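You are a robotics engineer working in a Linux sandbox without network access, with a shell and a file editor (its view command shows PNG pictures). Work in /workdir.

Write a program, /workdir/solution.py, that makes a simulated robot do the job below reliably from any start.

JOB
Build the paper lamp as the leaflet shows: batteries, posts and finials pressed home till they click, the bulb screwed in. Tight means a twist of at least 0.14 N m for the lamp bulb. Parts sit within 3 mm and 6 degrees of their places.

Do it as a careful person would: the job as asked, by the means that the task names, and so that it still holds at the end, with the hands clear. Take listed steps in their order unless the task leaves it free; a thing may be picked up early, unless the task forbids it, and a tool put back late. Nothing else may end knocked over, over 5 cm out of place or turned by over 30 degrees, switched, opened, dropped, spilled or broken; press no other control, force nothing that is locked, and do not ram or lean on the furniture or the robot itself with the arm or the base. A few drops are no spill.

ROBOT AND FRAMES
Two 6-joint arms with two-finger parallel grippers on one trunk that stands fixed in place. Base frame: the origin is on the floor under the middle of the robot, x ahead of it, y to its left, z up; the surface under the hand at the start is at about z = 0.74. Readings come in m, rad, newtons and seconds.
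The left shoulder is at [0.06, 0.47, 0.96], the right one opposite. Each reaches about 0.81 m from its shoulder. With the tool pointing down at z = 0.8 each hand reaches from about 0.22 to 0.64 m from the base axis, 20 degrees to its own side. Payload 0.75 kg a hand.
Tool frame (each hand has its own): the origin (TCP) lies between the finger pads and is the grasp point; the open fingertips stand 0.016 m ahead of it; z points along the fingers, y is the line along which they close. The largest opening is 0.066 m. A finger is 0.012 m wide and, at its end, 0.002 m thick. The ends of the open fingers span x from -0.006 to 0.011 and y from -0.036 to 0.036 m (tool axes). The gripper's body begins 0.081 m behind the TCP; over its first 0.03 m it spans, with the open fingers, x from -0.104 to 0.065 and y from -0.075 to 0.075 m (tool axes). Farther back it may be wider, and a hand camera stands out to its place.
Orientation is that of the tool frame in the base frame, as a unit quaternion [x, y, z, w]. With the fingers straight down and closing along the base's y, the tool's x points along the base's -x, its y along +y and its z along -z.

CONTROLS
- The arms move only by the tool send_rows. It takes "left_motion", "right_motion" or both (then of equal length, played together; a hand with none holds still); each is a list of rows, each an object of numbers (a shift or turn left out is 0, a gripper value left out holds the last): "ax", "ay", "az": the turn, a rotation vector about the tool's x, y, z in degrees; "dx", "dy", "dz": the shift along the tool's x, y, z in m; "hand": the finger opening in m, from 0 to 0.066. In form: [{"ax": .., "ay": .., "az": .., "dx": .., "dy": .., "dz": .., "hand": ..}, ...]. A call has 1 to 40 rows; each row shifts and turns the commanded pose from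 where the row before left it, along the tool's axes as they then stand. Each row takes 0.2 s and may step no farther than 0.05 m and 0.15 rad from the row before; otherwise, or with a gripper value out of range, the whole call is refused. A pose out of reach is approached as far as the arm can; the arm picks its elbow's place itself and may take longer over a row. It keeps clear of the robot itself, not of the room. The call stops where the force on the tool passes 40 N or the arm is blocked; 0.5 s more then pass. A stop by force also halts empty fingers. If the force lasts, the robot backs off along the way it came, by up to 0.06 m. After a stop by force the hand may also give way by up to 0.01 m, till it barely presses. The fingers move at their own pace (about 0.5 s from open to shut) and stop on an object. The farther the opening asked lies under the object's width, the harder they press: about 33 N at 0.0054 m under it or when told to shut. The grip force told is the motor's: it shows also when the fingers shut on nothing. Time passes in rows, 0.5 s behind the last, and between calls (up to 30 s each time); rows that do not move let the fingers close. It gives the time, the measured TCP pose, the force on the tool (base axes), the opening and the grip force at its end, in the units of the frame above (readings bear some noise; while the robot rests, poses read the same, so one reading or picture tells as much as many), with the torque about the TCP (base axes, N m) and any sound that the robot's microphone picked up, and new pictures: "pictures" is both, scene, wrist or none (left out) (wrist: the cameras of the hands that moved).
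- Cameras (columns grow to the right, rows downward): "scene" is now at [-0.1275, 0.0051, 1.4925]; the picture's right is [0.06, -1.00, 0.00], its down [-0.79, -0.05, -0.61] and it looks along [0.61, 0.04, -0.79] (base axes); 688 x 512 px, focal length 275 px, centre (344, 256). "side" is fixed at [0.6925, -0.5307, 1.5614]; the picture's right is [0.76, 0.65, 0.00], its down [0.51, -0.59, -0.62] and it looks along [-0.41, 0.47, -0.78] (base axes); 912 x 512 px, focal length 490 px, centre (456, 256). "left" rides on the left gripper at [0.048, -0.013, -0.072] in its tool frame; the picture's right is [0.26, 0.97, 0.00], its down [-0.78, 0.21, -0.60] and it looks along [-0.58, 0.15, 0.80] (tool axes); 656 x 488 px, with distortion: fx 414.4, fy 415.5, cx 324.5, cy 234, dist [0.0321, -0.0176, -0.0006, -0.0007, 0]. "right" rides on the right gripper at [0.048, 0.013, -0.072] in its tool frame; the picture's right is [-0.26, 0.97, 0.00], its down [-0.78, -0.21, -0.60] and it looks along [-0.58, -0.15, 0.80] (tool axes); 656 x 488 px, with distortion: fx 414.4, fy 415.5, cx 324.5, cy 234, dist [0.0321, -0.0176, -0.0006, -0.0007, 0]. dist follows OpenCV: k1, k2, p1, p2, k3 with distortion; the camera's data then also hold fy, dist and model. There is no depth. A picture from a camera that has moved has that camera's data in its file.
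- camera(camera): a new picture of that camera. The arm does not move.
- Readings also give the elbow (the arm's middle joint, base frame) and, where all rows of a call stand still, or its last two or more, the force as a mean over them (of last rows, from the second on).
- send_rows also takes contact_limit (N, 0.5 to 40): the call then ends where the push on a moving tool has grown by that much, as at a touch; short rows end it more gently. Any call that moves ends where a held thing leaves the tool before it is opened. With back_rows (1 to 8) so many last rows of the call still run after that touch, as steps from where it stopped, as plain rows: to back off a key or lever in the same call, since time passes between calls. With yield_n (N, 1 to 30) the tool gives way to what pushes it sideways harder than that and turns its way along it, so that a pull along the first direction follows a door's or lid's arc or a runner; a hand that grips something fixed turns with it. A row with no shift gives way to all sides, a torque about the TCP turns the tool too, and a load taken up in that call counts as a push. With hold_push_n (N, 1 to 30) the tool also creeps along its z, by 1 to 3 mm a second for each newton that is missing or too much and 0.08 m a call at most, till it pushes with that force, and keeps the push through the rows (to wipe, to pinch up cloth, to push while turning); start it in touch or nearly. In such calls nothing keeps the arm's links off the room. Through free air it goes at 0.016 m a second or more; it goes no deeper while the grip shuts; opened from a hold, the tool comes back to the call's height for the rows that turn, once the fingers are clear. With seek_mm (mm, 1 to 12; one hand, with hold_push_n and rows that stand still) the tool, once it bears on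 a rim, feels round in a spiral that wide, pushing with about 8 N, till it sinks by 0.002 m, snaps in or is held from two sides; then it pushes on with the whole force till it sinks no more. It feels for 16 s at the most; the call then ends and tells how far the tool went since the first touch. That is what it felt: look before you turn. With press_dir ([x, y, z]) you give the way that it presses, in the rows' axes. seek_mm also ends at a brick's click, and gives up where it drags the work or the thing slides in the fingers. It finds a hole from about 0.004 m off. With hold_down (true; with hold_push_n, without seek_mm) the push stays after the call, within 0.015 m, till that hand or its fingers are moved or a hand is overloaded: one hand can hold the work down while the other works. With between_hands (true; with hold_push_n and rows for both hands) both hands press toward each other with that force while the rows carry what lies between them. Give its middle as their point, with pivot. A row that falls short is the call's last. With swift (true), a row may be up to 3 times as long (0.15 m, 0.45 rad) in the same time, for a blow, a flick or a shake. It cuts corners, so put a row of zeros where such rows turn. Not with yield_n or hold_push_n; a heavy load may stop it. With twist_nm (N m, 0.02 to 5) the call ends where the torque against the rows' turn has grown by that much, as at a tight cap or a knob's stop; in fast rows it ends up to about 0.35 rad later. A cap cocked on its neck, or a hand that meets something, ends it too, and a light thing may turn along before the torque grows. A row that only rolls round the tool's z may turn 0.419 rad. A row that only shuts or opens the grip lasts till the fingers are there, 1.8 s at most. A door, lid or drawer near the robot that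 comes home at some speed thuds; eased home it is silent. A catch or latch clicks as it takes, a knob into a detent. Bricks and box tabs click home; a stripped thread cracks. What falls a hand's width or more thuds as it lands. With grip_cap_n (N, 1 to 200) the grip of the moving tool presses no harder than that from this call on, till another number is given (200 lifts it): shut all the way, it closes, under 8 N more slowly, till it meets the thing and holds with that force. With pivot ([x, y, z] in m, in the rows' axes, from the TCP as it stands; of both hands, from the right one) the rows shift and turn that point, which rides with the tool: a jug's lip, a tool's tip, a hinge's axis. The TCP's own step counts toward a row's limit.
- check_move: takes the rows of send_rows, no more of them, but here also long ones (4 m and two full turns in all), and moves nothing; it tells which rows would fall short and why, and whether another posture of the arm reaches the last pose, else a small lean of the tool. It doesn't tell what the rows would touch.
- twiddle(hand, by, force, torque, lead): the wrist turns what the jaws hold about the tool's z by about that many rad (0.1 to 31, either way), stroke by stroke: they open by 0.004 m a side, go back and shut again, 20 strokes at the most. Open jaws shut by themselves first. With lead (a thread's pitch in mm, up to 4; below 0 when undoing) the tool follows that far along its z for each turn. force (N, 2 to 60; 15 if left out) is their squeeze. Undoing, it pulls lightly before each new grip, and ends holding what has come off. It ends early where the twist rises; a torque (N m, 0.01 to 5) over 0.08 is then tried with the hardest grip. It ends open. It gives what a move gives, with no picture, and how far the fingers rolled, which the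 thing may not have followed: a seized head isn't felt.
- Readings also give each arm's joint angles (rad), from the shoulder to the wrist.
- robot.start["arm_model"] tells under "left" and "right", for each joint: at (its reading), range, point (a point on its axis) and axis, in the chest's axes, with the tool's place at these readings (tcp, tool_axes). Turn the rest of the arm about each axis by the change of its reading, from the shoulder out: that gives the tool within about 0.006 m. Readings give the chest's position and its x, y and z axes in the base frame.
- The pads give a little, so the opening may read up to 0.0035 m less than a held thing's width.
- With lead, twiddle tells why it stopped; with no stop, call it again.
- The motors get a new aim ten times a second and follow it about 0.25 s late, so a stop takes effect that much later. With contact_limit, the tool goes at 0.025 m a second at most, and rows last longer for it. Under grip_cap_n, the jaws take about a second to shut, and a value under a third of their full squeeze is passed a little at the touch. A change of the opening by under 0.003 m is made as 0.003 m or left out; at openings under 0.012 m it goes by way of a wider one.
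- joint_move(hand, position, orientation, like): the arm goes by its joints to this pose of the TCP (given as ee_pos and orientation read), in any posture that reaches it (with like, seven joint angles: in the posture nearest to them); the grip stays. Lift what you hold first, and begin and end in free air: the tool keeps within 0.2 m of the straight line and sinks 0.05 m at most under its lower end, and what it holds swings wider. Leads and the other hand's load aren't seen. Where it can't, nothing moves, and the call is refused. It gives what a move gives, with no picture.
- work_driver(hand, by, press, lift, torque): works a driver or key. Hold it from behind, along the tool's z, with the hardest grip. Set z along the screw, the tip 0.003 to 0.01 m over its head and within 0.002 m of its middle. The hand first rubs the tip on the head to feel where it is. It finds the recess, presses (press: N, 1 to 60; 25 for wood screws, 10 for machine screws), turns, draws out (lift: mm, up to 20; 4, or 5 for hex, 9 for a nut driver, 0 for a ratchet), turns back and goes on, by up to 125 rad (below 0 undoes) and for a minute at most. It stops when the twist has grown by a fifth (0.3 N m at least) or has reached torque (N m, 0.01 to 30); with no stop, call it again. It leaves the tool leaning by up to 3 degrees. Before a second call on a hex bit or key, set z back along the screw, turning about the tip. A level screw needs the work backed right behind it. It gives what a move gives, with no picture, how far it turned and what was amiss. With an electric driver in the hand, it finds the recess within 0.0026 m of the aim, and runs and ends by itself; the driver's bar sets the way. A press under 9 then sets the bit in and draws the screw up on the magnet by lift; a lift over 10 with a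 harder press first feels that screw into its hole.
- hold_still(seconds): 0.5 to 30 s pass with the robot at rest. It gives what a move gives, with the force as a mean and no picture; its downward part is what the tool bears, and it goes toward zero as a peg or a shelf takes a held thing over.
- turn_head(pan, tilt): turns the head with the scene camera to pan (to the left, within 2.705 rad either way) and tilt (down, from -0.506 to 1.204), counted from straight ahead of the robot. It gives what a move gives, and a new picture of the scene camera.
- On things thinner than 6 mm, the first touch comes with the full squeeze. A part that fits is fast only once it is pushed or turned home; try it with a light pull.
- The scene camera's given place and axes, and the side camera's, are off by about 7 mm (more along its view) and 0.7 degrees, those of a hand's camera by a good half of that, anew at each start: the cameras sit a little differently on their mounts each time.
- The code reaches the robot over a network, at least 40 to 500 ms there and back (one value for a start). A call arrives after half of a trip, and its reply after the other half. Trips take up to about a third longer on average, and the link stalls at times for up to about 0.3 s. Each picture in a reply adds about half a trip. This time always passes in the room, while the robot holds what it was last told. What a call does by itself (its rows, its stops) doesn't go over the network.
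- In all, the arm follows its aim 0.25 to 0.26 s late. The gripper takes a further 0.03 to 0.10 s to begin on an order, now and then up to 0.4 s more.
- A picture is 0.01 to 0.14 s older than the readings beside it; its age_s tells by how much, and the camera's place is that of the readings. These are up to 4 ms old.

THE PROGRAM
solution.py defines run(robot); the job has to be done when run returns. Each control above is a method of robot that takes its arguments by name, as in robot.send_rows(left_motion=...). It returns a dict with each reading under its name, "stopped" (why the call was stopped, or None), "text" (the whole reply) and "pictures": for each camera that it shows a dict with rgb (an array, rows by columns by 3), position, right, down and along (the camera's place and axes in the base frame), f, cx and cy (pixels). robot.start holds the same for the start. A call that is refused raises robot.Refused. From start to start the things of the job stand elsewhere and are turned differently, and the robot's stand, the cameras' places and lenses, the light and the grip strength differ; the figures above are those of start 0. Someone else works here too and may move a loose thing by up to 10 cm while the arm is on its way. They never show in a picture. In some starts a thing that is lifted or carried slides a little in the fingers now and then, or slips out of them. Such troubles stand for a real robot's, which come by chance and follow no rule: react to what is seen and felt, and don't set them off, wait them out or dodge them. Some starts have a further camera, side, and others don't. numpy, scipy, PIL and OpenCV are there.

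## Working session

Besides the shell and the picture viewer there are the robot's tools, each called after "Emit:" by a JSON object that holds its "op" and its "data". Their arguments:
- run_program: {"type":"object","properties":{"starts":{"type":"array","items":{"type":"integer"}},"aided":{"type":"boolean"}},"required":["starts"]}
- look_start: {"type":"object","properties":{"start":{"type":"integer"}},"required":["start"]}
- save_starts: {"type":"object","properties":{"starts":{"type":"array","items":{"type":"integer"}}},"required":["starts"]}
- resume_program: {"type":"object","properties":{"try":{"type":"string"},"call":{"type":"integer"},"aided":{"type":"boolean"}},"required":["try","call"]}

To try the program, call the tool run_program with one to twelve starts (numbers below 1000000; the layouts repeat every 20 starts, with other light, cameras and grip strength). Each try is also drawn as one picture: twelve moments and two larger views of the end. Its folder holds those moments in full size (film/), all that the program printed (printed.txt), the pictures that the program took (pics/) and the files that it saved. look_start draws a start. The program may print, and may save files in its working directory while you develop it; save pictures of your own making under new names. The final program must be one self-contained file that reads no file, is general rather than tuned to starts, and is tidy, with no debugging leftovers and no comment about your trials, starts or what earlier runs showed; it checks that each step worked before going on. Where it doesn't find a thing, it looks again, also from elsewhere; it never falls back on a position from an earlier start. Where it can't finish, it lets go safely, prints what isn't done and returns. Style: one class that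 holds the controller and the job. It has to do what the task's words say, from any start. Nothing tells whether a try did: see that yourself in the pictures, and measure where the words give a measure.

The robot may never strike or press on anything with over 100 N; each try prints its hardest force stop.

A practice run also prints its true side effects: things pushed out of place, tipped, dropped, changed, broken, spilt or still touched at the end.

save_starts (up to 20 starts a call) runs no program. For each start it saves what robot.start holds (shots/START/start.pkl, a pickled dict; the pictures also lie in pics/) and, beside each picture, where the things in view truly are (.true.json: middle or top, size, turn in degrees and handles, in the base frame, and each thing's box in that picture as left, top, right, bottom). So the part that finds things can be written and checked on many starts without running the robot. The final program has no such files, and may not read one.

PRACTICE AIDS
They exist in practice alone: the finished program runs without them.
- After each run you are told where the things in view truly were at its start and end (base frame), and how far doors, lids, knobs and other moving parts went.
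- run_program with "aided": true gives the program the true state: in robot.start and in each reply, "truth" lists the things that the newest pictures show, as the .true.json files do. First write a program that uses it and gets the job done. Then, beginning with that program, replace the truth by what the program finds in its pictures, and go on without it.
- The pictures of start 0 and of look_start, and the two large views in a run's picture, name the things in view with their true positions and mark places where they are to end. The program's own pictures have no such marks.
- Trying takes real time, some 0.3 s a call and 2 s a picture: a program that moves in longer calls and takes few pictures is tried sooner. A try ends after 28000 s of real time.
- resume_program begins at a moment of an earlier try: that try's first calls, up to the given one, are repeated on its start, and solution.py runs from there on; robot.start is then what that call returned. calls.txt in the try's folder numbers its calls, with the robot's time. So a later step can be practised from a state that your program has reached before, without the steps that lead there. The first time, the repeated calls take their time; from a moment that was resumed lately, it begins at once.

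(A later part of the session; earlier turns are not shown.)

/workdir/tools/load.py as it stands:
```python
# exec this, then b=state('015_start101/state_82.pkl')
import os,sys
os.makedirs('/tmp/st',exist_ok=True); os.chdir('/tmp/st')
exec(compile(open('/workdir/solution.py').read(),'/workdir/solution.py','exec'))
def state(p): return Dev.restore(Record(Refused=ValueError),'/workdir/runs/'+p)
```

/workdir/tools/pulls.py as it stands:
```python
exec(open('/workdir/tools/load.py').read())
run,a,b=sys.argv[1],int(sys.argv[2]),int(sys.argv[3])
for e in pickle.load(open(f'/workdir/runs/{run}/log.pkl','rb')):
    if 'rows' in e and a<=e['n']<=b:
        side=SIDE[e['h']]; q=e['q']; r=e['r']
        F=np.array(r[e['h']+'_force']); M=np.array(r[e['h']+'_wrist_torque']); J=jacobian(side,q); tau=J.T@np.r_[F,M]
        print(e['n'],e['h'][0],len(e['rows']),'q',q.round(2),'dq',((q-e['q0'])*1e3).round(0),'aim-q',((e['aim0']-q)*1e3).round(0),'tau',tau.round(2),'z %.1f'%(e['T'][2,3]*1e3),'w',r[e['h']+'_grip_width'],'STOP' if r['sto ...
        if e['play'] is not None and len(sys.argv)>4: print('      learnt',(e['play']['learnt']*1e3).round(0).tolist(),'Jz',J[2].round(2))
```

```bash
cd /workdir && for d in runs/017_* runs/018_*; do echo "$d: $(grep SETBACK $d/dev.txt | cut -d' ' -f4- | uniq -c | tr -s ' \n' ' ')"; done; grep -E "TAKE|STEP|SETBACK|DONE" runs/018_start137/dev.txt | cut -c1-200 | head -20;  grep -E "TAKE|STEP|SETBACK|DONE" /tmp/dry/start17/dev.txt | cut -c1-200 | head -20
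```

```text
runs/017_start101: 
runs/017_start122:  6 the left arm was stopped 2 the finial is not where it was 
runs/017_start123:  1 there is no room to turn the bulb 2 the finial does not go in 1 the finial lies another way round than it seemed 
runs/017_start124: 
runs/017_start126:  1 the battery is not where it was 
runs/017_start130:  1 the finial is not where it was 
runs/017_start132:  1 there is no room to turn the bulb 1 the post does not go in 1 the post is not where it was 2 the panel is not where it was 1 the right arm fell short 3 the finial is not where it was 
runs/017_start135:  3 the panel does not go in 1 the finial is not where it was 
runs/017_start137:  4 no battery is within reach 13 no panel is within reach 1 panel 1 could not be put in 
runs/017_start139:  2 the finial does not go in 
runs/018_start123:  1 the battery sticks 
runs/018_start132:  2 the battery sticks 
runs/018_start137:  1 the battery is not where it was 4 no battery is within reach 
[47 79] TAKE battery [-0.2276 -0.0205  0.0069] left z [0.9996 0.     0.0292] at [-0.0005  0.      0.009 ] lay_down -1.145
[49 87] SETBACK the battery is not where it was
[58 113] TAKE battery [-0.2004 -0.016   0.0069] right z [0.9738 0.     0.2272] at [-0.0005  0.      0.0089] lay_down -1.315
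[68 134] STEP lay_down right -1.798 
[76 150] TAKE battery [-0.2233 -0.0418  0.0069] left z [ 0.8415  0.     -0.5403] at [-0.0004  0.      0.0403] put_in 2.788
[86 172] STEP put_in left 1.101 0
[116 208] DONE battery
[116 208] SETBACK no battery is within reach
[116 208] SETBACK no battery is within reach
[116 208] SETBACK no battery is within reach
[116 208] SETBACK no battery is within reach
[116 208] TAKE battery [-0.1035 -0.0773  0.0072] right z [0.9996 0.     0.0292] at [-0.0005  0.      0.009 ] lay_down -0.7769
[129 240] STEP lay_down right -1.34 
[138 261] TAKE battery [-0.1956  0.0176  0.0073] right z [ 0.6929  0.1857 -0.6967] at [-0.0003 -0.0001  0.0403] put_in 2.896
[147 279] STEP put_in right 1.116 0
[173 310] DONE battery
[173 310] TAKE bulb [-0.0939  0.0076  0.0048] right z [ 0.7566  0.2027 -0.6216] at [0.0015 0.0004 0.0478] put_in 3.427
[250 456] STEP put_in right 1.684 0
[388 692] DONE bulb
[0 78] TAKE battery [-0.2276 -0.0204  0.0071] right z [ 0.9854  0.     -0.17  ] at [-0.0005  0.      0.0091] lay_down -1.017
[6 11] STEP lay_down right -2.043 
[13 30] TAKE battery [-0.2037 -0.0847  0.007 ] left z [ 0.8415  0.     -0.5403] at [-0.0004  0.      0.0403] put_in 2.121
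[21 53] STEP put_in left 1.215 0
[33 86] DONE battery
[33 86] SETBACK no battery is within reach
[33 86] SETBACK no battery is within reach
[33 86] SETBACK no battery is within reach
[33 86] SETBACK no battery is within reach
[33 86] SETBACK no battery is within reach
[33 86] TAKE battery [-0.104  -0.0774  0.0071] right z [0.9996 0.     0.0292] at [-0.0005  0.      0.009 ] lay_down -1.151
[40 108] STEP lay_down right -1.121 
[47 126] TAKE battery [-0.0197 -0.2615  0.007 ] right z [ 0.8415  0.     -0.5403] at [-0.0004  0.      0.0403] put_in 4.124
[53 138] STEP put_in right 1.57 0
[64 168] DONE battery
[64 168] TAKE bulb [-0.0938  0.0072  0.0052] right z [ 0.7718  0.4456 -0.4536] at [0.0015 0.0009 0.0481] put_in 4.509
```

Emit:
{"op": "run_program", "data": {"starts": [143,152,150,154,157,177,132,137]}}

```text
start 143: the program ran to its end; ended at 129 s after 73 calls; force stops 0; side effects: none; picture: runs/019_start143/film.png
truly, at the start (base frame, m): paper panel middle [0.38, -0.148, 0.816], turned 0.0 degrees; paper panel middle [0.38, -0.208, 0.816], turned 0.0 degrees; paper panel middle [0.38, -0.268, 0.816], turned 0.0 degrees; paper panel middle [0.38, -0.328, 0.816], turned 0.0 degrees; top frame middle [0.54, 0.22, 0.767], turned -90.0 degrees; lamp roof middle [0.512, -0.181, 0.771], turned 63.0 degrees; lamp battery middle [0.353, -0.049, 0.756], turned -47.0 degrees; lamp battery middle [0.433, -0.054, 0.756], turned 31.0 degrees; lamp bulb middle [0.346, 0.014, 0.765], turned 147.0 degrees; corner post middle [0.385, 0.15, 0.837], turned -90.0 degrees; brass finial middle [0.57, -0.348, 0.759], turned -160.0 degrees; corner post middle [0.385, 0.215, 0.837], turned -90.0 degrees; brass finial middle [0.623, -0.31, 0.759],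 turned 153.0 degrees; corner post middle [0.385, 0.28, 0.837], turned -90.0 degrees; brass finial middle [0.54, -0.289, 0.759], turned -13.0 degrees; corner post middle [0.385, 0.345, 0.837], turned -90.0 degrees
truly, at the end (base frame, m): paper panel middle [0.38, -0.148, 0.816], turned 0.0 degrees; paper panel middle [0.38, -0.208, 0.816], turned 0.0 degrees; paper panel middle [0.38, -0.268, 0.816], turned 0.0 degrees; paper panel middle [0.38, -0.328, 0.816], turned 0.0 degrees; top frame middle [0.54, 0.22, 0.767], turned -90.0 degrees; lamp roof middle [0.512, -0.181, 0.771], turned 63.0 degrees; lamp battery middle [0.353, -0.049, 0.756], turned -47.0 degrees; lamp battery middle [0.433, -0.054, 0.756], turned 31.0 degrees; lamp bulb middle [0.346, 0.014, 0.765], turned 147.0 degrees; corner post middle [0.385, 0.15, 0.837], turned -90.0 degrees; brass finial middle [0.57, -0.348, 0.759], turned -160.0 degrees; corner post middle [0.385, 0.215, 0.837], turned -90.0 degrees; brass finial middle [0.623, -0.31, 0.759], turned 153.0 degrees; corner post middle [0.385, 0.28, 0.837], turned -90.0 degrees; brass finial middle [0.54, -0.289, 0.759], turned -13.0 degrees; corner post middle [0.385, 0.345, 0.837], turned -90.0 degrees

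start 152: the program ran to its end; ended at 150 s after 90 calls; force stops 2, the hardest at 40 N; side effects: none; picture: runs/019_start152/film.png
truly, at the start (base frame, m): paper panel middle [0.38, -0.148, 0.816], turned 0.0 degrees; paper panel middle [0.38, -0.208, 0.816], turned 0.0 degrees; paper panel middle [0.38, -0.268, 0.816], turned 0.0 degrees; paper panel middle [0.38, -0.328, 0.816], turned 0.0 degrees; top frame middle [0.54, 0.22, 0.767], turned -90.0 degrees; lamp roof middle [0.512, -0.212, 0.771], turned -87.0 degrees; lamp battery middle [0.369, -0.017, 0.756], turned -60.0 degrees; lamp battery middle [0.481, -0.105, 0.756], turned 62.0 degrees; lamp bulb middle [0.423, -0.028, 0.765], turned 55.0 degrees; corner post middle [0.385, 0.15, 0.837], turned -90.0 degrees; brass finial middle [0.484, -0.323, 0.759], turned -92.0 degrees; corner post middle [0.385, 0.215, 0.837], turned -90.0 degrees; brass finial middle [0.592, -0.384, 0.759], turned -166.0 degrees; corner post middle [0.385, 0.28, 0.837], turned -90.0 degrees; brass finial middle [0.4, -0.185, 0.759], turned 176.0 degrees; corner post middle [0.385, 0.345, 0.837], turned -90.0 degrees
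truly, at the end (base frame, m): paper panel middle [0.38, -0.148, 0.816], turned 0.0 degrees; paper panel middle [0.38, -0.208, 0.816], turned 0.0 degrees; paper panel middle [0.38, -0.268, 0.816], turned 0.0 degrees; paper panel middle [0.38, -0.328, 0.816], turned 0.0 degrees; top frame middle [0.54, 0.22, 0.767], turned -90.0 degrees; lamp roof middle [0.512, -0.212, 0.771], turned -87.0 degrees; lamp battery middle [0.369, -0.017, 0.756], turned -60.0 degrees; lamp battery middle [0.481, -0.105, 0.756], turned 62.0 degrees; lamp bulb middle [0.423, -0.029, 0.765], turned 55.0 degrees; corner post middle [0.385, 0.15, 0.837], turned -90.0 degrees; brass finial middle [0.484, -0.323, 0.759], turned -92.0 degrees; corner post middle [0.385, 0.215, 0.837], turned -90.0 degrees; brass finial middle [0.592, -0.384, 0.759], turned -166.0 degrees; corner post middle [0.385, 0.28, 0.837], turned -90.0 degrees; brass finial middle [0.4, -0.185, 0.759], turned 176.0 degrees; corner post middle [0.385, 0.345, 0.837], turned -90.0 degrees

start 150: the program ran to its end; ended at 112 s after 63 calls; force stops 0; side effects: none; picture: runs/019_start150/film.png
truly, at the start (base frame, m): paper panel middle [0.38, -0.098, 0.816], turned 0.0 degrees; paper panel middle [0.38, -0.158, 0.816], turned 0.0 degrees; paper panel middle [0.38, -0.218, 0.816], turned 0.0 degrees; paper panel middle [0.38, -0.278, 0.816], turned 0.0 degrees; top frame middle [0.54, 0.27, 0.767], turned -90.0 degrees; lamp roof middle [0.532, -0.111, 0.771], turned 158.0 degrees; lamp battery middle [0.373, 0.013, 0.756], turned -73.0 degrees; lamp battery middle [0.41, 0.068, 0.756], turned -21.0 degrees; lamp bulb middle [0.398, -0.041, 0.765], turned 174.0 degrees; corner post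 middle [0.385, 0.2, 0.837], turned -90.0 degrees; brass finial middle [0.559, -0.223, 0.759], turned -52.0 degrees; corner post middle [0.385, 0.265, 0.837], turned -90.0 degrees; brass finial middle [0.507, -0.33, 0.759], turned -103.0 degrees; corner post middle [0.385, 0.33, 0.837], turned -90.0 degrees; brass finial middle [0.473, -0.209, 0.759], turned 114.0 degrees; corner post middle [0.385, 0.395, 0.837], turned -90.0 degrees
truly, at the end (base frame, m): paper panel middle [0.38, -0.098, 0.816], turned 0.0 degrees; paper panel middle [0.38, -0.158, 0.816], turned 0.0 degrees; paper panel middle [0.38, -0.218, 0.816], turned 0.0 degrees; paper panel middle [0.38, -0.278, 0.816], turned 0.0 degrees; top frame middle [0.54, 0.27, 0.767], turned -90.0 degrees; lamp roof middle [0.532, -0.111, 0.771], turned 158.0 degrees; lamp battery middle [0.373, 0.013, 0.756], turned -73.0 degrees; lamp battery middle [0.41, 0.068, 0.756], turned -21.0 degrees; lamp bulb middle [0.398, -0.041, 0.765], turned 174.0 degrees; corner post middle [0.385, 0.2, 0.837], turned -90.0 degrees; brass finial middle [0.559, -0.223, 0.759], turned -52.0 degrees; corner post middle [0.385, 0.265, 0.837], turned -90.0 degrees; brass finial middle [0.507, -0.33, 0.759], turned -103.0 degrees; corner post middle [0.385, 0.33, 0.837], turned -90.0 degrees; brass finial middle [0.473, -0.209, 0.759], turned 114.0 degrees; corner post middle [0.385, 0.395, 0.837], turned -90.0 degrees

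start 154: the program ran to its end; ended at 106 s after 63 calls; force stops 0; side effects: none; picture: runs/019_start154/film.png
truly, at the start (base frame, m): paper panel middle [0.38, -0.098, 0.816], turned 0.0 degrees; paper panel middle [0.38, -0.158, 0.816], turned 0.0 degrees; paper panel middle [0.38, -0.218, 0.816], turned 0.0 degrees; paper panel middle [0.38, -0.278, 0.816], turned 0.0 degrees; top frame middle [0.54, 0.27, 0.767], turned -90.0 degrees; lamp roof middle [0.577, -0.216, 0.771], turned 81.0 degrees; lamp battery middle [0.346, 0.149, 0.756], turned -56.0 degrees; lamp battery middle [0.412, 0.047, 0.756], turned -62.0 degrees; lamp bulb middle [0.35, -0.012, 0.765], turned 141.0 degrees; corner post middle [0.385, 0.2, 0.837], turned -90.0 degrees; brass finial middle [0.463, -0.266, 0.759], turned 112.0 degrees; corner post middle [0.385, 0.265, 0.837], turned -90.0 degrees; brass finial middle [0.48, -0.349, 0.759], turned 38.0 degrees; corner post middle [0.385, 0.33, 0.837], turned -90.0 degrees; brass finial middle [0.476, -0.192, 0.759], turned -17.0 degrees; corner post middle [0.385, 0.395, 0.837], turned -90.0 degrees
truly, at the end (base frame, m): paper panel middle [0.38, -0.098, 0.816], turned 0.0 degrees; paper panel middle [0.38, -0.158, 0.816], turned 0.0 degrees; paper panel middle [0.38, -0.218, 0.816], turned 0.0 degrees; paper panel middle [0.38, -0.278, 0.816], turned 0.0 degrees; top frame middle [0.54, 0.27, 0.767], turned -90.0 degrees; lamp roof middle [0.577, -0.216, 0.771], turned 81.0 degrees; lamp battery middle [0.346, 0.149, 0.756], turned -56.0 degrees; lamp battery middle [0.412, 0.047, 0.756], turned -62.0 degrees; lamp bulb middle [0.351, -0.012, 0.765], turned 141.0 degrees; corner post middle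 [0.385, 0.2, 0.837], turned -90.0 degrees; brass finial middle [0.463, -0.266, 0.759], turned 112.0 degrees; corner post middle [0.385, 0.265, 0.837], turned -90.0 degrees; brass finial middle [0.48, -0.349, 0.759], turned 38.0 degrees; corner post middle [0.385, 0.33, 0.837], turned -90.0 degrees; brass finial middle [0.476, -0.192, 0.759], turned -17.0 degrees; corner post middle [0.385, 0.395, 0.837], turned -90.0 degrees

start 157: the program ran to its end; ended at 411 s after 201 calls; force stops 0; side effects: hanji bulb is still touched; picture: runs/019_start157/film.png
truly, at the start (base frame, m): paper panel middle [0.43, -0.148, 0.816], turned 0.0 degrees; paper panel middle [0.43, -0.208, 0.816], turned 0.0 degrees; paper panel middle [0.43, -0.268, 0.816], turned 0.0 degrees; paper panel middle [0.43, -0.328, 0.816], turned 0.0 degrees; top frame middle [0.59, 0.22, 0.767], turned -90.0 degrees; lamp roof middle [0.621, -0.152, 0.771], turned -173.0 degrees; lamp battery middle [0.386, -0.029, 0.756], turned 70.0 degrees; lamp battery middle [0.493, -0.054, 0.756], turned -17.0 degrees; lamp bulb middle [0.476, -0.019, 0.765], turned -35.0 degrees; corner post middle [0.435, 0.15, 0.837], turned -90.0 degrees; brass finial middle [0.523, -0.239, 0.759], turned 159.0 degrees; corner post middle [0.435, 0.215, 0.837], turned -90.0 degrees; brass finial middle [0.587, -0.358, 0.759], turned 51.0 degrees; corner post middle [0.435, 0.28, 0.837], turned -90.0 degrees; brass finial middle [0.521, -0.197, 0.759], turned 67.0 degrees; corner post middle [0.435, 0.345, 0.837], turned -90.0 degrees
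truly, at the end (base frame, m): paper panel middle [0.43, -0.147, 0.816], turned 0.0 degrees; paper panel middle [0.43, -0.207, 0.816], turned 0.0 degrees; paper panel middle [0.43, -0.267, 0.816], turned 0.0 degrees; paper panel middle [0.43, -0.327, 0.816], turned 0.0 degrees; top frame middle [0.59, 0.22, 0.767], turned -90.0 degrees; lamp roof middle [0.621, -0.152, 0.771], turned -173.0 degrees; lamp battery middle [0.603, 0.047, 0.784], turned 152.0 degrees; lamp battery middle [0.619, 0.016, 0.784], turned -123.0 degrees; lamp bulb middle [0.25, -0.298, 1.127], turned -67.0 degrees; corner post middle [0.435, 0.15, 0.837], turned -90.0 degrees; brass finial middle [0.523, -0.239, 0.759], turned 159.0 degrees; corner post middle [0.435, 0.215, 0.837], turned -90.0 degrees; brass finial middle [0.587, -0.358, 0.759], turned 51.0 degrees; corner post middle [0.435, 0.28, 0.837], turned -90.0 degrees; brass finial middle [0.521, -0.197, 0.759], turned 67.0 degrees; corner post middle [0.435, 0.345, 0.837], turned -90.0 degrees
Setback: no battery is within reach.
Setback: no battery is within reach.
Setback: no battery is within reach.
Setback: no battery is within reach.

start 177: the program ran to its end; ended at 412 s after 227 calls; force stops 5, the hardest at 40 N; side effects: hanji bulb is still touched; picture: runs/019_start177/film.png
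truly, at the start (base frame, m): paper panel middle [0.43, -0.148, 0.816], turned 0.0 degrees; paper panel middle [0.43, -0.208, 0.816], turned 0.0 degrees; paper panel middle [0.43, -0.268, 0.816], turned 0.0 degrees; paper panel middle [0.43, -0.328, 0.816], turned 0.0 degrees; top frame middle [0.59, 0.22, 0.767], turned -90.0 degrees; lamp roof middle [0.621, -0.152, 0.771], turned -173.0 degrees; lamp battery middle [0.386, -0.029, 0.756], turned 70.0 degrees; lamp battery middle [0.493, -0.054, 0.756], turned -17.0 degrees; lamp bulb middle [0.476, -0.019, 0.765], turned -35.0 degrees; corner post middle [0.435, 0.15, 0.837], turned -90.0 degrees; brass finial middle [0.523, -0.239, 0.759], turned 159.0 degrees; corner post middle [0.435, 0.215, 0.837], turned -90.0 degrees; brass finial middle [0.587, -0.358, 0.759], turned 51.0 degrees; corner post middle [0.435, 0.28, 0.837], turned -90.0 degrees; brass finial middle [0.521, -0.197, 0.759], turned 67.0 degrees; corner post middle [0.435, 0.345, 0.837], turned -90.0 degrees
truly, at the end (base frame, m): paper panel middle [0.43, -0.147, 0.816], turned 0.0 degrees; paper panel middle [0.43, -0.207, 0.816], turned 0.0 degrees; paper panel middle [0.43, -0.267, 0.816], turned 0.0 degrees; paper panel middle [0.43, -0.327, 0.816], turned 0.0 degrees; top frame middle [0.59, 0.22, 0.767], turned -90.0 degrees; lamp roof middle [0.621, -0.152, 0.771], turned -173.0 degrees; lamp battery middle [0.598, 0.049, 0.784], turned 137.0 degrees; lamp battery middle [0.619, 0.019, 0.784], turned -51.0 degrees; lamp bulb middle [0.25, -0.298, 1.12], turned -82.0 degrees; corner post middle [0.435, 0.15, 0.837], turned -90.0 degrees; brass finial middle [0.523, -0.239, 0.759], turned 159.0 degrees; corner post middle [0.435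, 0.215, 0.837], turned -90.0 degrees; brass finial middle [0.587, -0.358, 0.759], turned 51.0 degrees; corner post middle [0.435, 0.28, 0.837], turned -90.0 degrees; brass finial middle [0.521, -0.197, 0.759], turned 67.0 degrees; corner post middle [0.435, 0.345, 0.837], turned -90.0 degrees
Setback: no battery is within reach.
Setback: no battery is within reach.
Setback: no battery is within reach.

start 132: the program ran to its end; ended at 120 s after 64 calls; force stops 0; side effects: none; picture: runs/019_start132/film.png
truly, at the start (base frame, m): paper panel middle [0.38, -0.148, 0.816], turned 0.0 degrees; paper panel middle [0.38, -0.208, 0.816], turned 0.0 degrees; paper panel middle [0.38, -0.268, 0.816], turned 0.0 degrees; paper panel middle [0.38, -0.328, 0.816], turned 0.0 degrees; top frame middle [0.54, 0.22, 0.767], turned -90.0 degrees; lamp roof middle [0.512, -0.212, 0.771], turned -87.0 degrees; lamp battery middle [0.369, -0.017, 0.756], turned -60.0 degrees; lamp battery middle [0.481, -0.105, 0.756], turned 62.0 degrees; lamp bulb middle [0.423, -0.028, 0.765], turned 55.0 degrees; corner post middle [0.385, 0.15, 0.837], turned -90.0 degrees; brass finial middle [0.484, -0.323, 0.759], turned -92.0 degrees; corner post middle [0.385, 0.215, 0.837], turned -90.0 degrees; brass finial middle [0.592, -0.384, 0.759], turned -166.0 degrees; corner post middle [0.385, 0.28, 0.837], turned -90.0 degrees; brass finial middle [0.4, -0.185, 0.759], turned 176.0 degrees; corner post middle [0.385, 0.345, 0.837], turned -90.0 degrees
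truly, at the end (base frame, m): paper panel middle [0.38, -0.148, 0.816], turned 0.0 degrees; paper panel middle [0.38, -0.208, 0.816], turned 0.0 degrees; paper panel middle [0.38, -0.268, 0.816], turned 0.0 degrees; paper panel middle [0.38, -0.328, 0.816], turned 0.0 degrees; top frame middle [0.54, 0.22, 0.767], turned -90.0 degrees; lamp roof middle [0.512, -0.212, 0.771], turned -87.0 degrees; lamp battery middle [0.369, -0.017, 0.756], turned -60.0 degrees; lamp battery middle [0.481, -0.105, 0.756], turned 62.0 degrees; lamp bulb middle [0.423, -0.028, 0.765], turned 55.0 degrees; corner post middle [0.385, 0.15, 0.837], turned -90.0 degrees; brass finial middle [0.484, -0.323, 0.759], turned -92.0 degrees; corner post middle [0.385, 0.215, 0.837], turned -90.0 degrees; brass finial middle [0.592, -0.384, 0.759], turned -166.0 degrees; corner post middle [0.385, 0.28, 0.837], turned -90.0 degrees; brass finial middle [0.4, -0.185, 0.759], turned 176.0 degrees; corner post middle [0.385, 0.345, 0.837], turned -90.0 degrees

start 137: the program ran to its end; ended at 404 s after 229 calls; force stops 3, the hardest at 40 N; side effects: hanji bulb is still touched; picture: runs/019_start137/film.png
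truly, at the start (base frame, m): paper panel middle [0.43, -0.148, 0.816], turned 0.0 degrees; paper panel middle [0.43, -0.208, 0.816], turned 0.0 degrees; paper panel middle [0.43, -0.268, 0.816], turned 0.0 degrees; paper panel middle [0.43, -0.328, 0.816], turned 0.0 degrees; top frame middle [0.59, 0.22, 0.767], turned -90.0 degrees; lamp roof middle [0.621, -0.152, 0.771], turned -173.0 degrees; lamp battery middle [0.386, -0.029, 0.756], turned 70.0 degrees; lamp battery middle [0.493, -0.054, 0.756], turned -17.0 degrees; lamp bulb middle [0.476, -0.019, 0.765], turned -35.0 degrees; corner post middle [0.435, 0.15, 0.837], turned -90.0 degrees; brass finial middle [0.523, -0.239, 0.759], turned 159.0 degrees; corner post middle [0.435, 0.215, 0.837], turned -90.0 degrees; brass finial middle [0.587, -0.358, 0.759], turned 51.0 degrees; corner post middle [0.435, 0.28, 0.837], turned -90.0 degrees; brass finial middle [0.521, -0.197, 0.759], turned 67.0 degrees; corner post middle [0.435, 0.345, 0.837], turned -90.0 degrees
truly, at the end (base frame, m): paper panel middle [0.431, -0.147, 0.816], turned 0.0 degrees; paper panel middle [0.43, -0.207, 0.816], turned 0.0 degrees; paper panel middle [0.43, -0.267, 0.816], turned 0.0 degrees; paper panel middle [0.43, -0.327, 0.816], turned 0.0 degrees; top frame middle [0.591, 0.222, 0.767], turned -91.0 degrees; lamp roof middle [0.622, -0.152, 0.771], turned -173.0 degrees; lamp battery middle [0.574, 0.049, 0.785], turned -173.0 degrees; lamp battery middle [0.595, 0.019, 0.784], turned -22.0 degrees; lamp bulb middle [0.255, -0.299, 1.126], turned -66.0 degrees; corner post middle [0.436, 0.151, 0.837], turned -90.0 degrees; brass finial middle [0.523, -0.238, 0.759], turned 159.0 degrees; corner post middle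 [0.436, 0.216, 0.837], turned -90.0 degrees; brass finial middle [0.587, -0.358, 0.759], turned 51.0 degrees; corner post middle [0.436, 0.281, 0.837], turned -90.0 degrees; brass finial middle [0.521, -0.196, 0.759], turned 67.0 degrees; corner post middle [0.436, 0.346, 0.837], turned -90.0 degrees
Setback: the battery slipped out of the jaws.
Setback: the battery slipped out of the jaws.
Setback: no battery is within reach.
Setback: no battery is within reach.
Setback: no battery is within reach.
Setback: no battery is within reach.
Setback: no battery is within reach.
```

```bash
cd /workdir; for d in runs/019_*; do echo == $d; grep -E "FINAL|ROOM|HOLD|carried|stopped|\] base [^s]" $d/dev.txt | cut -c1-220; done
```

```text
== runs/019_start132
[47 84] ROOM [0.     0.012  0.0001] [0.   0.   0.46] 0.2769
[47 84] HOLD left [ 0.3993 -0.3993 -0.8253] [ 0.77  0.97  1.01  0.02  0.57 -0.07] [ 0.76  0.93  1.08  0.04  0.54 -0.1 ] [ 0.81  0.94  1.05 -0.25  0.58  0.38] [ 0.85  0.99  0.97 -0.45  0.71  0.75]
[55 97] carried [ 1.9939  5.0371 -0.5223] [0.0053 0.0061 0.0119] [23.1, -26.5, -13.3]
[56 98] carried [2.4931 3.3337 2.3699] [-0.0025  0.0023  0.0072] [13.0, -15.6, -18.5]
[57 103] carried [-0.0329  0.8403  1.0937] [-0.0015 -0.0018 -0.0009] [-16.3, 21.6, -4.8]
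[58 105] carried [ 0.3603  0.2403 -1.206 ] [-0.0031 -0.0027 -0.0025] [15.1, -17.0, -7.0]
[64 120] base [-0.0009  0.0107  0.0001] [-0.      0.      0.4915]
[64 120] FINAL ease 0.2419 [-0.0009  0.0107] 0.4915
== runs/019_start137
[102 169] REPLY send_rows stopped in row 6 (left hand): the held thing left the tool; the commanded pose is now the measured one
[131 221] REPLY send_rows heard: snap|stopped in row 6 (left hand): the held thing left the tool; the commanded pose is now the measured one
[209 360] ROOM [-0.039   0.012   0.0002] [0.   0.   0.46] 0.2334
[209 360] HOLD left [ 0.4555 -0.4555 -0.7648] [ 0.73  1.08  0.83  0.04  0.53 -0.15] [ 0.76  0.91  1.16  0.02  0.35 -0.12] [ 0.82  0.92  1.14 -0.43  0.41  0.52] [ 0.87  0.97  1.05 -0.66  0.57  0.92]
[218 380] carried [-5.9356 -3.5147 -0.8717] [ 0.0009  0.0029 -0.016 ] [23.9, -17.8, -13.4]
[219 382] REPLY send_rows stopped in row 5 (left hand): the force on the tool passed its limit at 40 N (the readings are from after the stop); the commanded pose is now the measured one
[220 383] REPLY send_rows stopped in row 5 (left hand): the force on the tool passed its limit at 40 N (the readings are from after the stop); the commanded pose is now the measured one
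[221 384] REPLY send_rows stopped in row 4 (left hand): the force on the tool passed its limit at 40 N (the readings are from after the stop); the commanded pose is now the measured one
[221 384] carried [-4.1489 -3.2575  2.0638] [ 0.0035  0.0007 -0.0111] [-2.5, 3.6, -0.8]
[222 389] carried [-2.0796 -0.6482 -0.5943] [-0.0026 -0.0028  0.0035] [-15.7, 20.5, -2.8]
[223 391] carried [-2.0139 -1.0977 -1.2962] [-0.0021 -0.0027 -0.0005] [-0.2, 0.9, 7.3]
[229 404] base [-0.0377  0.0123  0.0002] [-0.      0.      0.6102]
[229 404] FINAL ease 0.1968 [-0.0377  0.0123] 0.6102
== runs/019_start143
[57 93] ROOM [0.     0.012  0.0001] [0.   0.   0.46] 0.2893
[57 93] HOLD left [ 0.3993 -0.3993 -0.8253] [ 0.76  0.96  1.01  0.06  0.59 -0.02] [ 0.75  0.93  1.08  0.08  0.55 -0.05] [ 0.79  0.94  1.05 -0.22  0.59  0.43] [ 0.84  0.98  0.97 -0.41  0.72  0.81]
[65 110] carried [ 2.8189  5.7198 -0.2415] [0.0031 0.002  0.0082] [22.5, -24.8, -11.9]
[66 111] carried [3.021  4.9726 2.5486] [0.0014 0.0008 0.0121] [21.2, -22.9, -18.3]
[67 116] carried [0.6683 0.7079 0.5753] [-0.0033 -0.0022  0.0059] [-19.6, 24.2, -5.5]
[68 117] carried [ 0.9964  0.826  -0.3367] [-0.0066  0.002   0.0059] [-15.9, 18.4, 7.4]
[73 129] base [-0.0024  0.0115  0.0001] [-0.0001 -0.0001  0.4783]
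[73 129] FINAL ease 0.2723 [-0.0024  0.0115] 0.4783
== runs/019_start150
[47 78] ROOM [-0.014   0.012   0.0001] [0.    0.    0.276] 0.3612
[47 78] HOLD left [ 0.6223 -0.1667 -0.7648] [ 0.83  0.86  1.28 -0.78  0.53 -2.01] [ 0.84  0.81  1.4  -0.86  0.49 -1.91] [ 0.87  0.84  1.33 -0.86  0.62 -1.79] [ 0.89  0.88  1.24 -0.85  0.75 -1.7 ]
[54 91] carried [-1.2892  0.338  -0.0764] [ 0.0034  0.0057 -0.0003] [17.4, -17.4, -14.7]
[55 93] carried [-0.1887  1.025   2.5107] [0.0018 0.0036 0.0013] [3.8, -2.8, -19.1]
[56 96] carried [-0.5782  0.2359  0.5979] [ 0.0022  0.0014 -0.0006] [-14.8, 19.1, -3.8]
[57 97] carried [-0.0946  0.137  -0.2811] [ 0.      0.0005 -0.0011] [-13.9, 16.3, 6.4]
[63 112] base [-0.0133  0.0122  0.0001] [ 0.     -0.      0.3265]
[63 112] FINAL ease 0.403 [-0.0133  0.0122] 0.3265
== runs/019_start152
[53 84] ROOM [0.     0.012  0.0001] [0.   0.   0.46] 0.2713
[53 84] HOLD left [ 0.3993 -0.3993 -0.8253] [ 0.77  0.96  1.02  0.02  0.56 -0.07] [ 0.76  0.93  1.08  0.04  0.53 -0.1 ] [ 0.81  0.94  1.06 -0.26  0.57  0.38] [ 0.85  0.98  0.98 -0.45  0.7   0.76]
[55 89] REPLY send_rows stopped in row 4 (left hand): the force on the tool passed its limit at 40 N (the readings are from after the stop); the commanded pose is now the measured one
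[56 91] REPLY send_rows stopped in row 5 (left hand): the force on the tool passed its limit at 40 N (the readings are from after the stop); the commanded pose is now the measured one
[64 102] carried [ 3.0456  5.0348 -0.6907] [0.0042 0.0072 0.0116] [21.3, -25.7, -13.6]
[65 103] carried [1.8346 1.4558 2.1761] [-0.0043 -0.0007  0.006 ] [-1.3, 0.9, -17.7]
[66 108] carried [ 0.4843  1.1994 -1.0412] [-0.0024 -0.0019 -0.0005] [-18.6, 24.5, -5.0]
[67 110] carried [ 0.0878  1.0742 -2.1548] [-0.0023 -0.0005  0.0017] [-1.1, -1.9, 9.5]
[72 118] base [-0.001   0.0109  0.0001] [-0.      0.      0.6066]
[72 118] ROOM [0.     0.012  0.0001] [0.   0.   0.46] 0.2768
[72 118] HOLD left [-0.     -0.5646 -0.8253] [0.72 0.92 1.1  0.27 0.54 2.66] [0.72 0.92 1.1  0.27 0.54 2.65] [0.7  0.93 1.08 0.35 0.58 2.52] [0.69 0.95 1.06 0.41 0.62 2.39]
[80 130] carried [-1.2498 -0.7414 -0.5159] [0.0013 0.0046 0.0073] [3.7, -4.5, -10.0]
[81 131] carried [-1.2288 -1.1351  2.381 ] [-0.0037  0.0035  0.0005] [-3.2, 3.4, -17.1]
[82 133] carried [ 1.021  -1.0495  0.7501] [-0.0034 -0.0012  0.0023] [-25.2, 19.6, -4.9]
[83 134] carried [ 0.6258 -0.7619 -0.1553] [-0.002  -0.      0.0042] [-8.9, 7.6, 6.3]
[90 150] base [-0.0008  0.0124  0.0002] [-0.     -0.      0.4636]
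[90 150] FINAL ease 0.2734 [-0.0008  0.0124] 0.4636
== runs/019_start154
[47 79] ROOM [0.     0.     0.0001] [0.    0.    0.368] 0.3654
[47 79] HOLD left [ 0.339  -0.339  -0.8776] [ 0.71  0.87  1.17  0.05  0.57 -0.1 ] [ 0.72  0.87  1.17  0.05  0.57 -0.1 ] [ 0.75  0.87  1.17 -0.13  0.58  0.24] [ 0.78  0.89  1.13 -0.28  0.64  0.55]
[55 91] carried [-0.3488 -0.5092 -0.5941] [-0.0006 -0.0009  0.0003] [-2.9, 3.5, -9.9]
[56 92] carried [ 0.1444  0.8528 -0.8215] [-0.0042 -0.0045  0.0026] [-3.4, 4.0, -17.8]
[57 96] carried [ 0.3146  0.1022 -0.7857] [0.004  0.0008 0.0009] [-16.8, 18.0, -5.2]
[58 98] carried [ 0.3239 -0.2434 -1.9438] [-0.0042 -0.0012 -0.0031] [-16.3, 17.6, 7.4]
[63 105] base [-0.0005  0.0001  0.0002] [ 0.0001 -0.      0.5236]
[63 105] FINAL ease 0.2527 [-0.0005  0.0001] 0.5236
== runs/019_start157
[184 370] ROOM [-0.014   0.012   0.0002] [0.   0.   0.46] 0.1777
[184 370] HOLD left [ 0.4555 -0.4555 -0.7648] [ 0.73  1.07  0.84  0.04  0.52 -0.16] [ 0.73  0.99  1.02  0.06  0.43 -0.18] [ 0.78  0.99  1.   -0.34  0.47  0.4 ] [ 0.83  1.04  0.9  -0.58  0.62  0.81]
[193 392] carried [-1.334   1.0992 -0.2508] [0.0033 0.0028 0.0056] [25.9, -22.7, -13.8]
[194 393] carried [-0.8935  0.6944  2.7481] [ 0.0028 -0.0012  0.0022] [18.0, -16.0, -19.0]
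[195 398] carried [-0.0381 -2.187   1.8408] [-0.0031 -0.005  -0.0014] [-21.0, 24.3, -3.7]
[196 400] carried [-0.3567 -2.1055 -0.0649] [-0.0027 -0.0041 -0.0016] [-12.6, 12.5, 8.9]
[201 411] base [-0.0139  0.0144  0.0003] [0.0001 0.     0.4828]
[201 411] FINAL ease 0.1762 [-0.0139  0.0144] 0.4828
== runs/019_start177
[171 298] ROOM [-0.014   0.012   0.0002] [0.   0.   0.46] 0.1754
[171 298] HOLD left [ 0.5579 -0.3221 -0.7648] [ 0.79  1.08  0.84 -0.35  0.55 -2.72] [ 0.79  0.99  1.02 -0.4   0.46 -2.65] [ 0.85  1.04  0.91 -0.62  0.63 -2.27] [ 0.89  1.15  0.69 -0.68  0.87 -2.06]
[181 320] REPLY send_rows stopped in row 5 (left hand): the force on the tool passed its limit at 40 N (the readings are from after the stop); the commanded pose is now the measured one
[182 322] carried [-2.5009  1.3601 -0.5363] [-0.0009  0.009   0.0027] [23.6, -23.3, -14.2]
[183 323] REPLY send_rows stopped in row 4 (left hand): the force on the tool passed its limit at 40 N (the readings are from after the stop); the commanded pose is now the measured one
[184 324] REPLY send_rows stopped in row 4 (left hand): the force on the tool passed its limit at 40 N (the readings are from after the stop); the commanded pose is now the measured one
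[185 325] REPLY send_rows stopped in row 3 (left hand): the force on the tool passed its limit at 40 N (the readings are from after the stop); the commanded pose is now the measured one
[185 325] carried [-1.2893  0.492   2.2328] [-0.0008  0.0042  0.0031] [-6.4, 7.2, 1.1]
[186 330] carried [-0.5506  0.0246 -0.4591] [-0.0028 -0.0063  0.0018] [-22.5, 30.4, -3.1]
[187 332] carried [-0.5851  0.015  -2.6263] [-0.004   0.0038 -0.0002] [13.7, -20.9, 1.0]
[193 340] base [-0.0137  0.012   0.0002] [ 0.     -0.      0.2538]
[193 340] ROOM [-0.014   0.012   0.0002] [0.   0.   0.46] 0.1755
[193 340] HOLD left [ 0.3221 -0.5579 -0.7648] [ 0.73  0.99  1.01  0.07  0.44 -0.2 ] [ 0.73  0.99  1.01  0.07  0.44 -0.2 ] [ 0.75  0.99  1.01 -0.11  0.43  0.07] [ 0.78  0.99  1.   -0.29  0.46  0.32]
[200 354] carried [-0.2942  0.3831  0.0595] [-0.0008 -0.0015  0.0006] [-11.5, 8.6, 2.6]
[201 356] REPLY send_rows stopped in row 4 (left hand): the force on the tool passed its limit at 40 N (the readings are from after the stop); the commanded pose is now the measured one
[202 357] carried [0.2569 0.1813 2.7177] [-0.0022 -0.0053 -0.003 ] [23.5, -22.2, -17.2]
[203 360] carried [-0.3018 -1.9418  1.6502] [-0.0009 -0.0073 -0.0001] [-19.2, 20.1, -5.2]
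[204 361] carried [-0.2635 -1.1115 -0.3998] [-0.0022 -0.002  -0.0011] [-9.3, 9.1, 5.7]
[210 376] base [-0.0122  0.0136  0.0003] [ 0.     -0.      0.3601]
[210 376] ROOM [-0.014   0.012   0.0003] [0.   0.   0.46] 0.1758
[210 376] HOLD left [ 0.5539 -0.5539 -0.6216] [ 0.83  0.97  1.16 -1.14  0.32  1.29] [ 0.83  0.97  1.16 -1.15  0.33  1.3 ] [ 0.85  0.98  1.13 -1.15  0.38  1.34] [ 0.86  1.    1.11 -1.14  0.44  1.36]
[219 394] carried [-1.0368 -1.2127 -0.2327] [-0.0036  0.003   0.0008] [-0.8, 2.7, -9.2]
[220 396] carried [-0.2454  0.0736  2.1027] [-0.0066 -0.0036  0.0057] [0.0, 3.1, -16.0]
[221 398] carried [-0.2075 -0.8442  0.2094] [-0.0014  0.0057  0.0054] [-12.3, 18.1, 0.7]
[222 399] carried [-0.7141 -0.2913 -2.5426] [-0.0045  0.0011 -0.003 ] [-18.0, 21.4, 10.8]
[227 412] base [-0.0131  0.0125  0.0003] [0.     0.0001 0.6112]
[227 412] FINAL ease 0.1547 [-0.0131  0.0125] 0.6112
```

```bash
cd /workdir && sed -n '/^\[53 /,/^\[64 /p' runs/019_start152/dev.txt | cut -c1-200; python3 tools/pulls.py 019_start152 53 60 | cut -c1-260; sed -n '/^\[86 /,/^\[135 /p' runs/019_start137/dev.txt | cut -c1-210
```

```text
[53 84] see 17 r [-0.2, -0.8, -0.1, 1.7, 0.2, -0.4] 0.89/928
[53 84] guesses finial [-0.14   -0.1853  0.    ] True [0. 0. 1.] 643 0.86 [ 1.   0.3 -0. ] 488 0.58 [-1.  -0.3  0. ] 420 0.41
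[53 84] ease -0.4
[53 84] ROOM [0.     0.012  0.0001] [0.   0.   0.46] 0.2713
[53 84] HOLD left [ 0.3993 -0.3993 -0.8253] [ 0.77  0.96  1.02  0.02  0.56 -0.07] [ 0.76  0.93  1.08  0.04  0.53 -0.1 ] [ 0.81  0.94  1.06 -0.26  0.57  0.38] [ 0.85  0.98  0.98 -0.45  0.7   0.76]
[55 89] REPLY send_rows stopped in row 4 (left hand): the force on the tool passed its limit at 40 N (the readings are from after the stop); the commanded pose is now the measured one
[56 91] REPLY send_rows stopped in row 5 (left hand): the force on the tool passed its limit at 40 N (the readings are from after the stop); the commanded pose is now the measured one
[59 96] see 18 l [0.8, -0.3, 1.1, 1.6, 1.3, -0.9] 0.89/368 base 0.89/326 [0.2, 0.2, 0.1, 0.0, -0.0, 1.3]
[61 98] see 19 l [0.3, 0.1, 0.2, 0.0, 0.1, -0.0] 0.94/239 base 0.94/234 [0.0, -0.1, 0.0, 0.0, -0.0, 0.2]
[62 99] at part left [-0.016   0.1902  0.7801]
[63 100] closed 0.0255
[64 102] carried [ 3.0456  5.0348 -0.6907] [0.0042 0.0072 0.0116] [21.3, -25.7, -13.6]
54 r 8 q [ 0.75 -0.45  1.75  0.    1.65  0.4 ] dq [ 129. -948.  399. -240.  -98.  147.] aim-q [  4. -25.   3.  -3. -10.   5.] tau [-0.29 -0.23 -3.74 -0.14 -1.86 -0.03] z 390.4 w 0.0661 
55 l 22 q [0.71 0.96 0.56 0.23 1.04 2.1 ] dq [   7.  -12.   57.  -18.  -46. -227.] aim-q [   67.  -194.   629.  -213.  -509. -2179.] tau [ 1.42  4.82  6.34 -0.19  4.97 -0.06] z 191.7 w 0.04 STOP
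56 l 21 q [0.72 0.94 0.63 0.2  0.99 1.84] dq [   8.  -18.   70.  -33.  -57. -264.] aim-q [   58.  -176.   558.  -180.  -452. -1915.] tau [ 1.5   4.68  6.52 -0.08  4.87 -0.03] z 180.4 w 0.04 STOP
57 l 19 q [ 0.77  0.81  1.17  0.03  0.54 -0.08] dq [   54.  -124.   548.  -171.  -442. -1920.] aim-q [  4. -52.  10.  -9. -10.   5.] tau [-0.33  0.22 -5.6   0.05 -3.62  0.06] z 88.4 w 0.04 
60 l 4 q [ 0.77  0.9   1.09  0.02  0.55 -0.08] dq [ -1.  91. -90.  -5.  10.   1.] aim-q [  3.  -9. -15.  -8.   4.  12.] tau [-0.09  1.59  6.05 -0.06  3.68 -0.  ] z 60.6 w 0.04 
```

```bash
cd /workdir && awk -F'[][ ]' '$2>=78 && $2<=140' runs/019_start137/dev.txt | cut -c1-210
```

```text
[81 147] see 23 l [0.8, 0.1, 1.3, -0.0, -0.6, 1.3] r [0.4, -1.1, -0.3, 5.0, -2.2, 0.4] 0.81/1144 battery 0.73/102 [0.3, -0.2, -1.4, 1.1, 12.7, -0.1]
[81 147] rival 0.728 102.9 0.6584 101.4 [-0.1  0.2 -0.2 -1.1  5.   0.2]
[81 147] base share 0.9114 555.2
[81 147] misfit battery [-0.9 -3.3 38.4] [-2. 16. -8.]
[84 149] see 24 l [0.3, 0.1, 0.2, -0.2, -0.5, 0.2] r [0.1, -0.2, -0.1, 0.3, -0.3, 0.0] 0.80/1005 battery 0.69/101 [-0.0, -0.0, -0.0, 0.2, -0.0, -0.1]
[84 149] rival 0.6945 101.4 0.6829 102.8 [ 0.3  0.  -0.2 -0.3 -2.1  0.1]
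[84 149] misfit battery [-1.4 -1.7 25.1] [  1.  -1. -15.]
[84 149] misfit battery [-1.4 -1.7 25.1] [  1.  -1. -15.]
[87 151] see 25 l [0.0, -0.0, 0.3, -0.0, -0.6, 0.0] r [0.1, -0.1, -0.0, 0.1, -0.2, -0.0] 0.81/1020 battery 0.68/102 [-0.0, -0.0, -0.0, -0.2, -0.3, -0.1]
[87 151] rival 0.678 102 0.6926 102 [ 0.   0.  -0.1  0.2  0.8  0.1]
[87 151] misfit battery [-2.1 -2.7 26.7] [ -7.   2. -14.]
[90 155] see 26 l [0.1, 0.0, 0.2, -0.0, -0.1, 0.1] r [0.1, -0.1, -0.0, 0.1, -0.1, -0.2] 0.82/974 battery 0.59/97 [-0.3, 0.0, -0.1, 0.3, 7.0, -0.1]
[90 155] rival 0.5903 97.48 0.6094 93.01 [  0.8  -0.   -0.1  -0.3 -15.3   0. ]
[90 155] misfit battery [-0.9 -1.1 19.6] [ -8.  -5. -16.]
[91 158] pressed 5 [14.8, -16.6, 4.8] [-0.11, -0.17, 0.15] False
[94 159] see 27 l [0.1, 0.0, 0.2, -0.1, -0.2, -0.0] r [0.1, -0.1, -0.0, 0.0, -0.1, -0.1] 0.81/962 battery 0.33/79 [-0.4, 0.0, -0.0, -0.1, -3.5, 0.0]
[94 159] rival 0.3285 79.16 0.594 76.96 [   4.8    0.     0.2    0.1 -104.5   -0.3]
[94 159] JUMP
[94 159] see 28 l [0.1, -0.0, 0.1, -0.1, -0.3, -0.0] r [0.0, -0.1, 0.0, -0.1, -0.1, -0.0] 0.84/960 battery 0.62/76 [0.1, 0.0, 0.1, -0.1, -4.2, 0.1]
[94 159] misfit battery [-1.  -0.  13.6] [ -15. -113.  -21.]
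[94 159] misfit battery [-1.  -0.  13.6] [ -15. -113.  -21.]
[94 159] misfit battery [-1.  -0.  13.6] [ -15. -113.  -21.]
[97 162] see 29 l [0.5, -0.0, 0.3, -0.5, -0.5, 0.5] r [-0.0, -0.0, -0.0, -0.0, -0.2, -0.1] 0.81/981 battery 0.59/75 [0.1, 0.0, 0.1, 0.1, 0.7, 0.1]
[97 162] rival 0.5918 75.57 0.5981 76.43 [-0.  -0.  -0.  -0.1  1.4 -0.1]
[97 162] misfit battery [ 0.1 -0.8 12.4] [ -4. -19. -23.]
[97 162] misfit battery [ 0.1 -0.8 12.4] [ -4. -19. -23.]
[98 165] pressed 14 [15.9, -12.4, 17.7] [-0.65, -0.25, -0.27] False
[101 166] see 30 l [0.1, 0.0, 0.1, -0.3, -0.5, 0.2] r [0.1, -0.1, 0.0, 0.0, -0.1, -0.0] 0.82/956 battery 0.55/68 [0.4, 0.0, 0.1, 0.1, -8.5, 0.0]
[101 166] rival 0.5451 68.28 0.6131 68.41 [  1.4  -0.    0.2  -0.1 -33.9  -0.1]
[101 166] misfit battery [-2.2  0.2  6.5] [-18. -32. -17.]
[102 169] REPLY send_rows stopped in row 6 (left hand): the held thing left the tool; the commanded pose is now the measured one
[102 169] pressed 18.9 [-0.1, 0.5, 1.1] [-0.16, -0.01, -0.13] False
[103 170] SETBACK the battery slipped out of the jaws
[103 170] CHECKPOINT 103 call 103
[109 181] see 31 l [-0.0, -1.2, 0.3, 0.1, -0.6, -1.4] 0.79/975 battery 0.44/38 [0.7, -0.5, 5.9, 8.3, 9.8, -0.0]
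[111 186] see 32 l [1.0, -0.1, 0.3, 0.5, -1.3, 0.6] 0.83/962 battery 0.83/44 [0.6, -0.1, 6.9, 2.1, 10.4, -0.1]
[111 186] misfit battery [0.1 2.1 9.8] [ 2. 10.  0.]
[111 186] misfit battery [0.1 2.1 9.8] [ 2. 10.  0.]
[111 186] AGAIN battery 0
[115 202] see 33 l [0.6, -0.2, 0.2, -0.9, 1.8, 0.6] 0.85/581 battery 0.71/64 [0.2, -0.8, 0.1, 3.1, 6.4, 0.2]
[117 204] see 34 l [-0.0, -0.1, 0.2, -0.4, 0.3, -1.0] 0.82/435 battery 0.76/62 [0.1, -0.2, -0.4, 0.3, 5.0, 0.0]
[118 206] at part left [-0.16    0.3188 -0.503 ]
[119 207] closed 0.0126
[123 212] see 35 l [0.0, 0.1, 0.1, -0.5, 0.1, 0.0] r [-1.0, -1.0, 0.1, 3.5, -0.9, -2.7] 0.83/997 battery 0.60/74 [1.6, -1.5, -1.5, 9.8, 10.2, 0.1]
[123 212] rival 0.5971 74.26 0.6172 77.33 [-0.4  0.4 -0.  19.6 19.3 -0.1]
[123 212] base share 0.8692 501.8
[123 212] misfit battery [-0.  -0.2  7.2] [13. 29. -4.]
[126 214] see 36 l [0.1, -0.1, 0.0, -0.7, 0.1, 0.4] r [-0.1, -0.1, 0.1, 0.1, 0.1, -0.1] 0.80/983 battery 0.56/76 [-0.0, 0.0, -0.2, 3.0, 3.3, 0.1]
[126 214] rival 0.5573 76.44 0.5986 78.02 [-0.4  0.4  0.1 17.1 16.9 -0.1]
[126 214] misfit battery [ 0.  -0.1  6.9] [-5. -3. -1.]
[126 214] misfit battery [ 0.  -0.1  6.9] [-5. -3. -1.]
[127 217] pressed 14 [7.9, -4.5, 18.9] [-0.28, -0.06, 0.03] False
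[130 218] see 37 l [0.2, -0.2, 0.2, 0.2, 0.2, 0.1] r [-0.1, -0.1, -0.0, 0.1, 0.1, -0.1] 0.80/900 battery 0.55/74 [0.7, -0.7, 0.8, -3.1, -3.9, -0.1]
[130 218] rival 0.5541 74.04 0.6224 71.67 [  1.1  -1.1   0.3 -24.1 -23.3   0.1]
[130 218] misfit battery [-1.9  1.4  1.6] [-4. -4.  2.]
[131 221] REPLY send_rows heard: snap|stopped in row 6 (left hand): the held thing left the tool; the commanded pose is now the measured one
[131 221] pressed 18.9 [0.2, -1.6, 2.5] [0.82, 0.26, 0.27] True
[132 222] SETBACK the battery slipped out of the jaws
[132 222] CHECKPOINT 132 call 132
[140 236] see 38 l [0.3, 0.1, 0.3, -0.1, 0.7, 0.7] 0.87/794 battery 0.74/37 [-0.1, -0.2, -1.3, 3.8, -1.0, 0.0]
[140 236] misfit battery [-0.1 -0.3  1.7] [ 4. -1.  0.]
[140 236] DONE battery
[140 236] CHECKPOINT 140 call 140
[140 236] SETBACK no battery is within reach
[140 236] CHECKPOINT 140 call 140
[140 236] SETBACK no battery is within reach
[140 236] CHECKPOINT 140 call 140
[140 236] SETBACK no battery is within reach
[140 236] CHECKPOINT 140 call 140
[140 236] SETBACK no battery is within reach
[140 236] CHECKPOINT 140 call 140
[140 236] SETBACK no battery is within reach
[140 236] CHECKPOINT 140 call 140
[140 236] TAKE battery [-0.1038 -0.0768  0.007 ] right z [0.9996 0.     0.0292] at [-0.0005  0.      0.009 ] lay_down -1.525
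```

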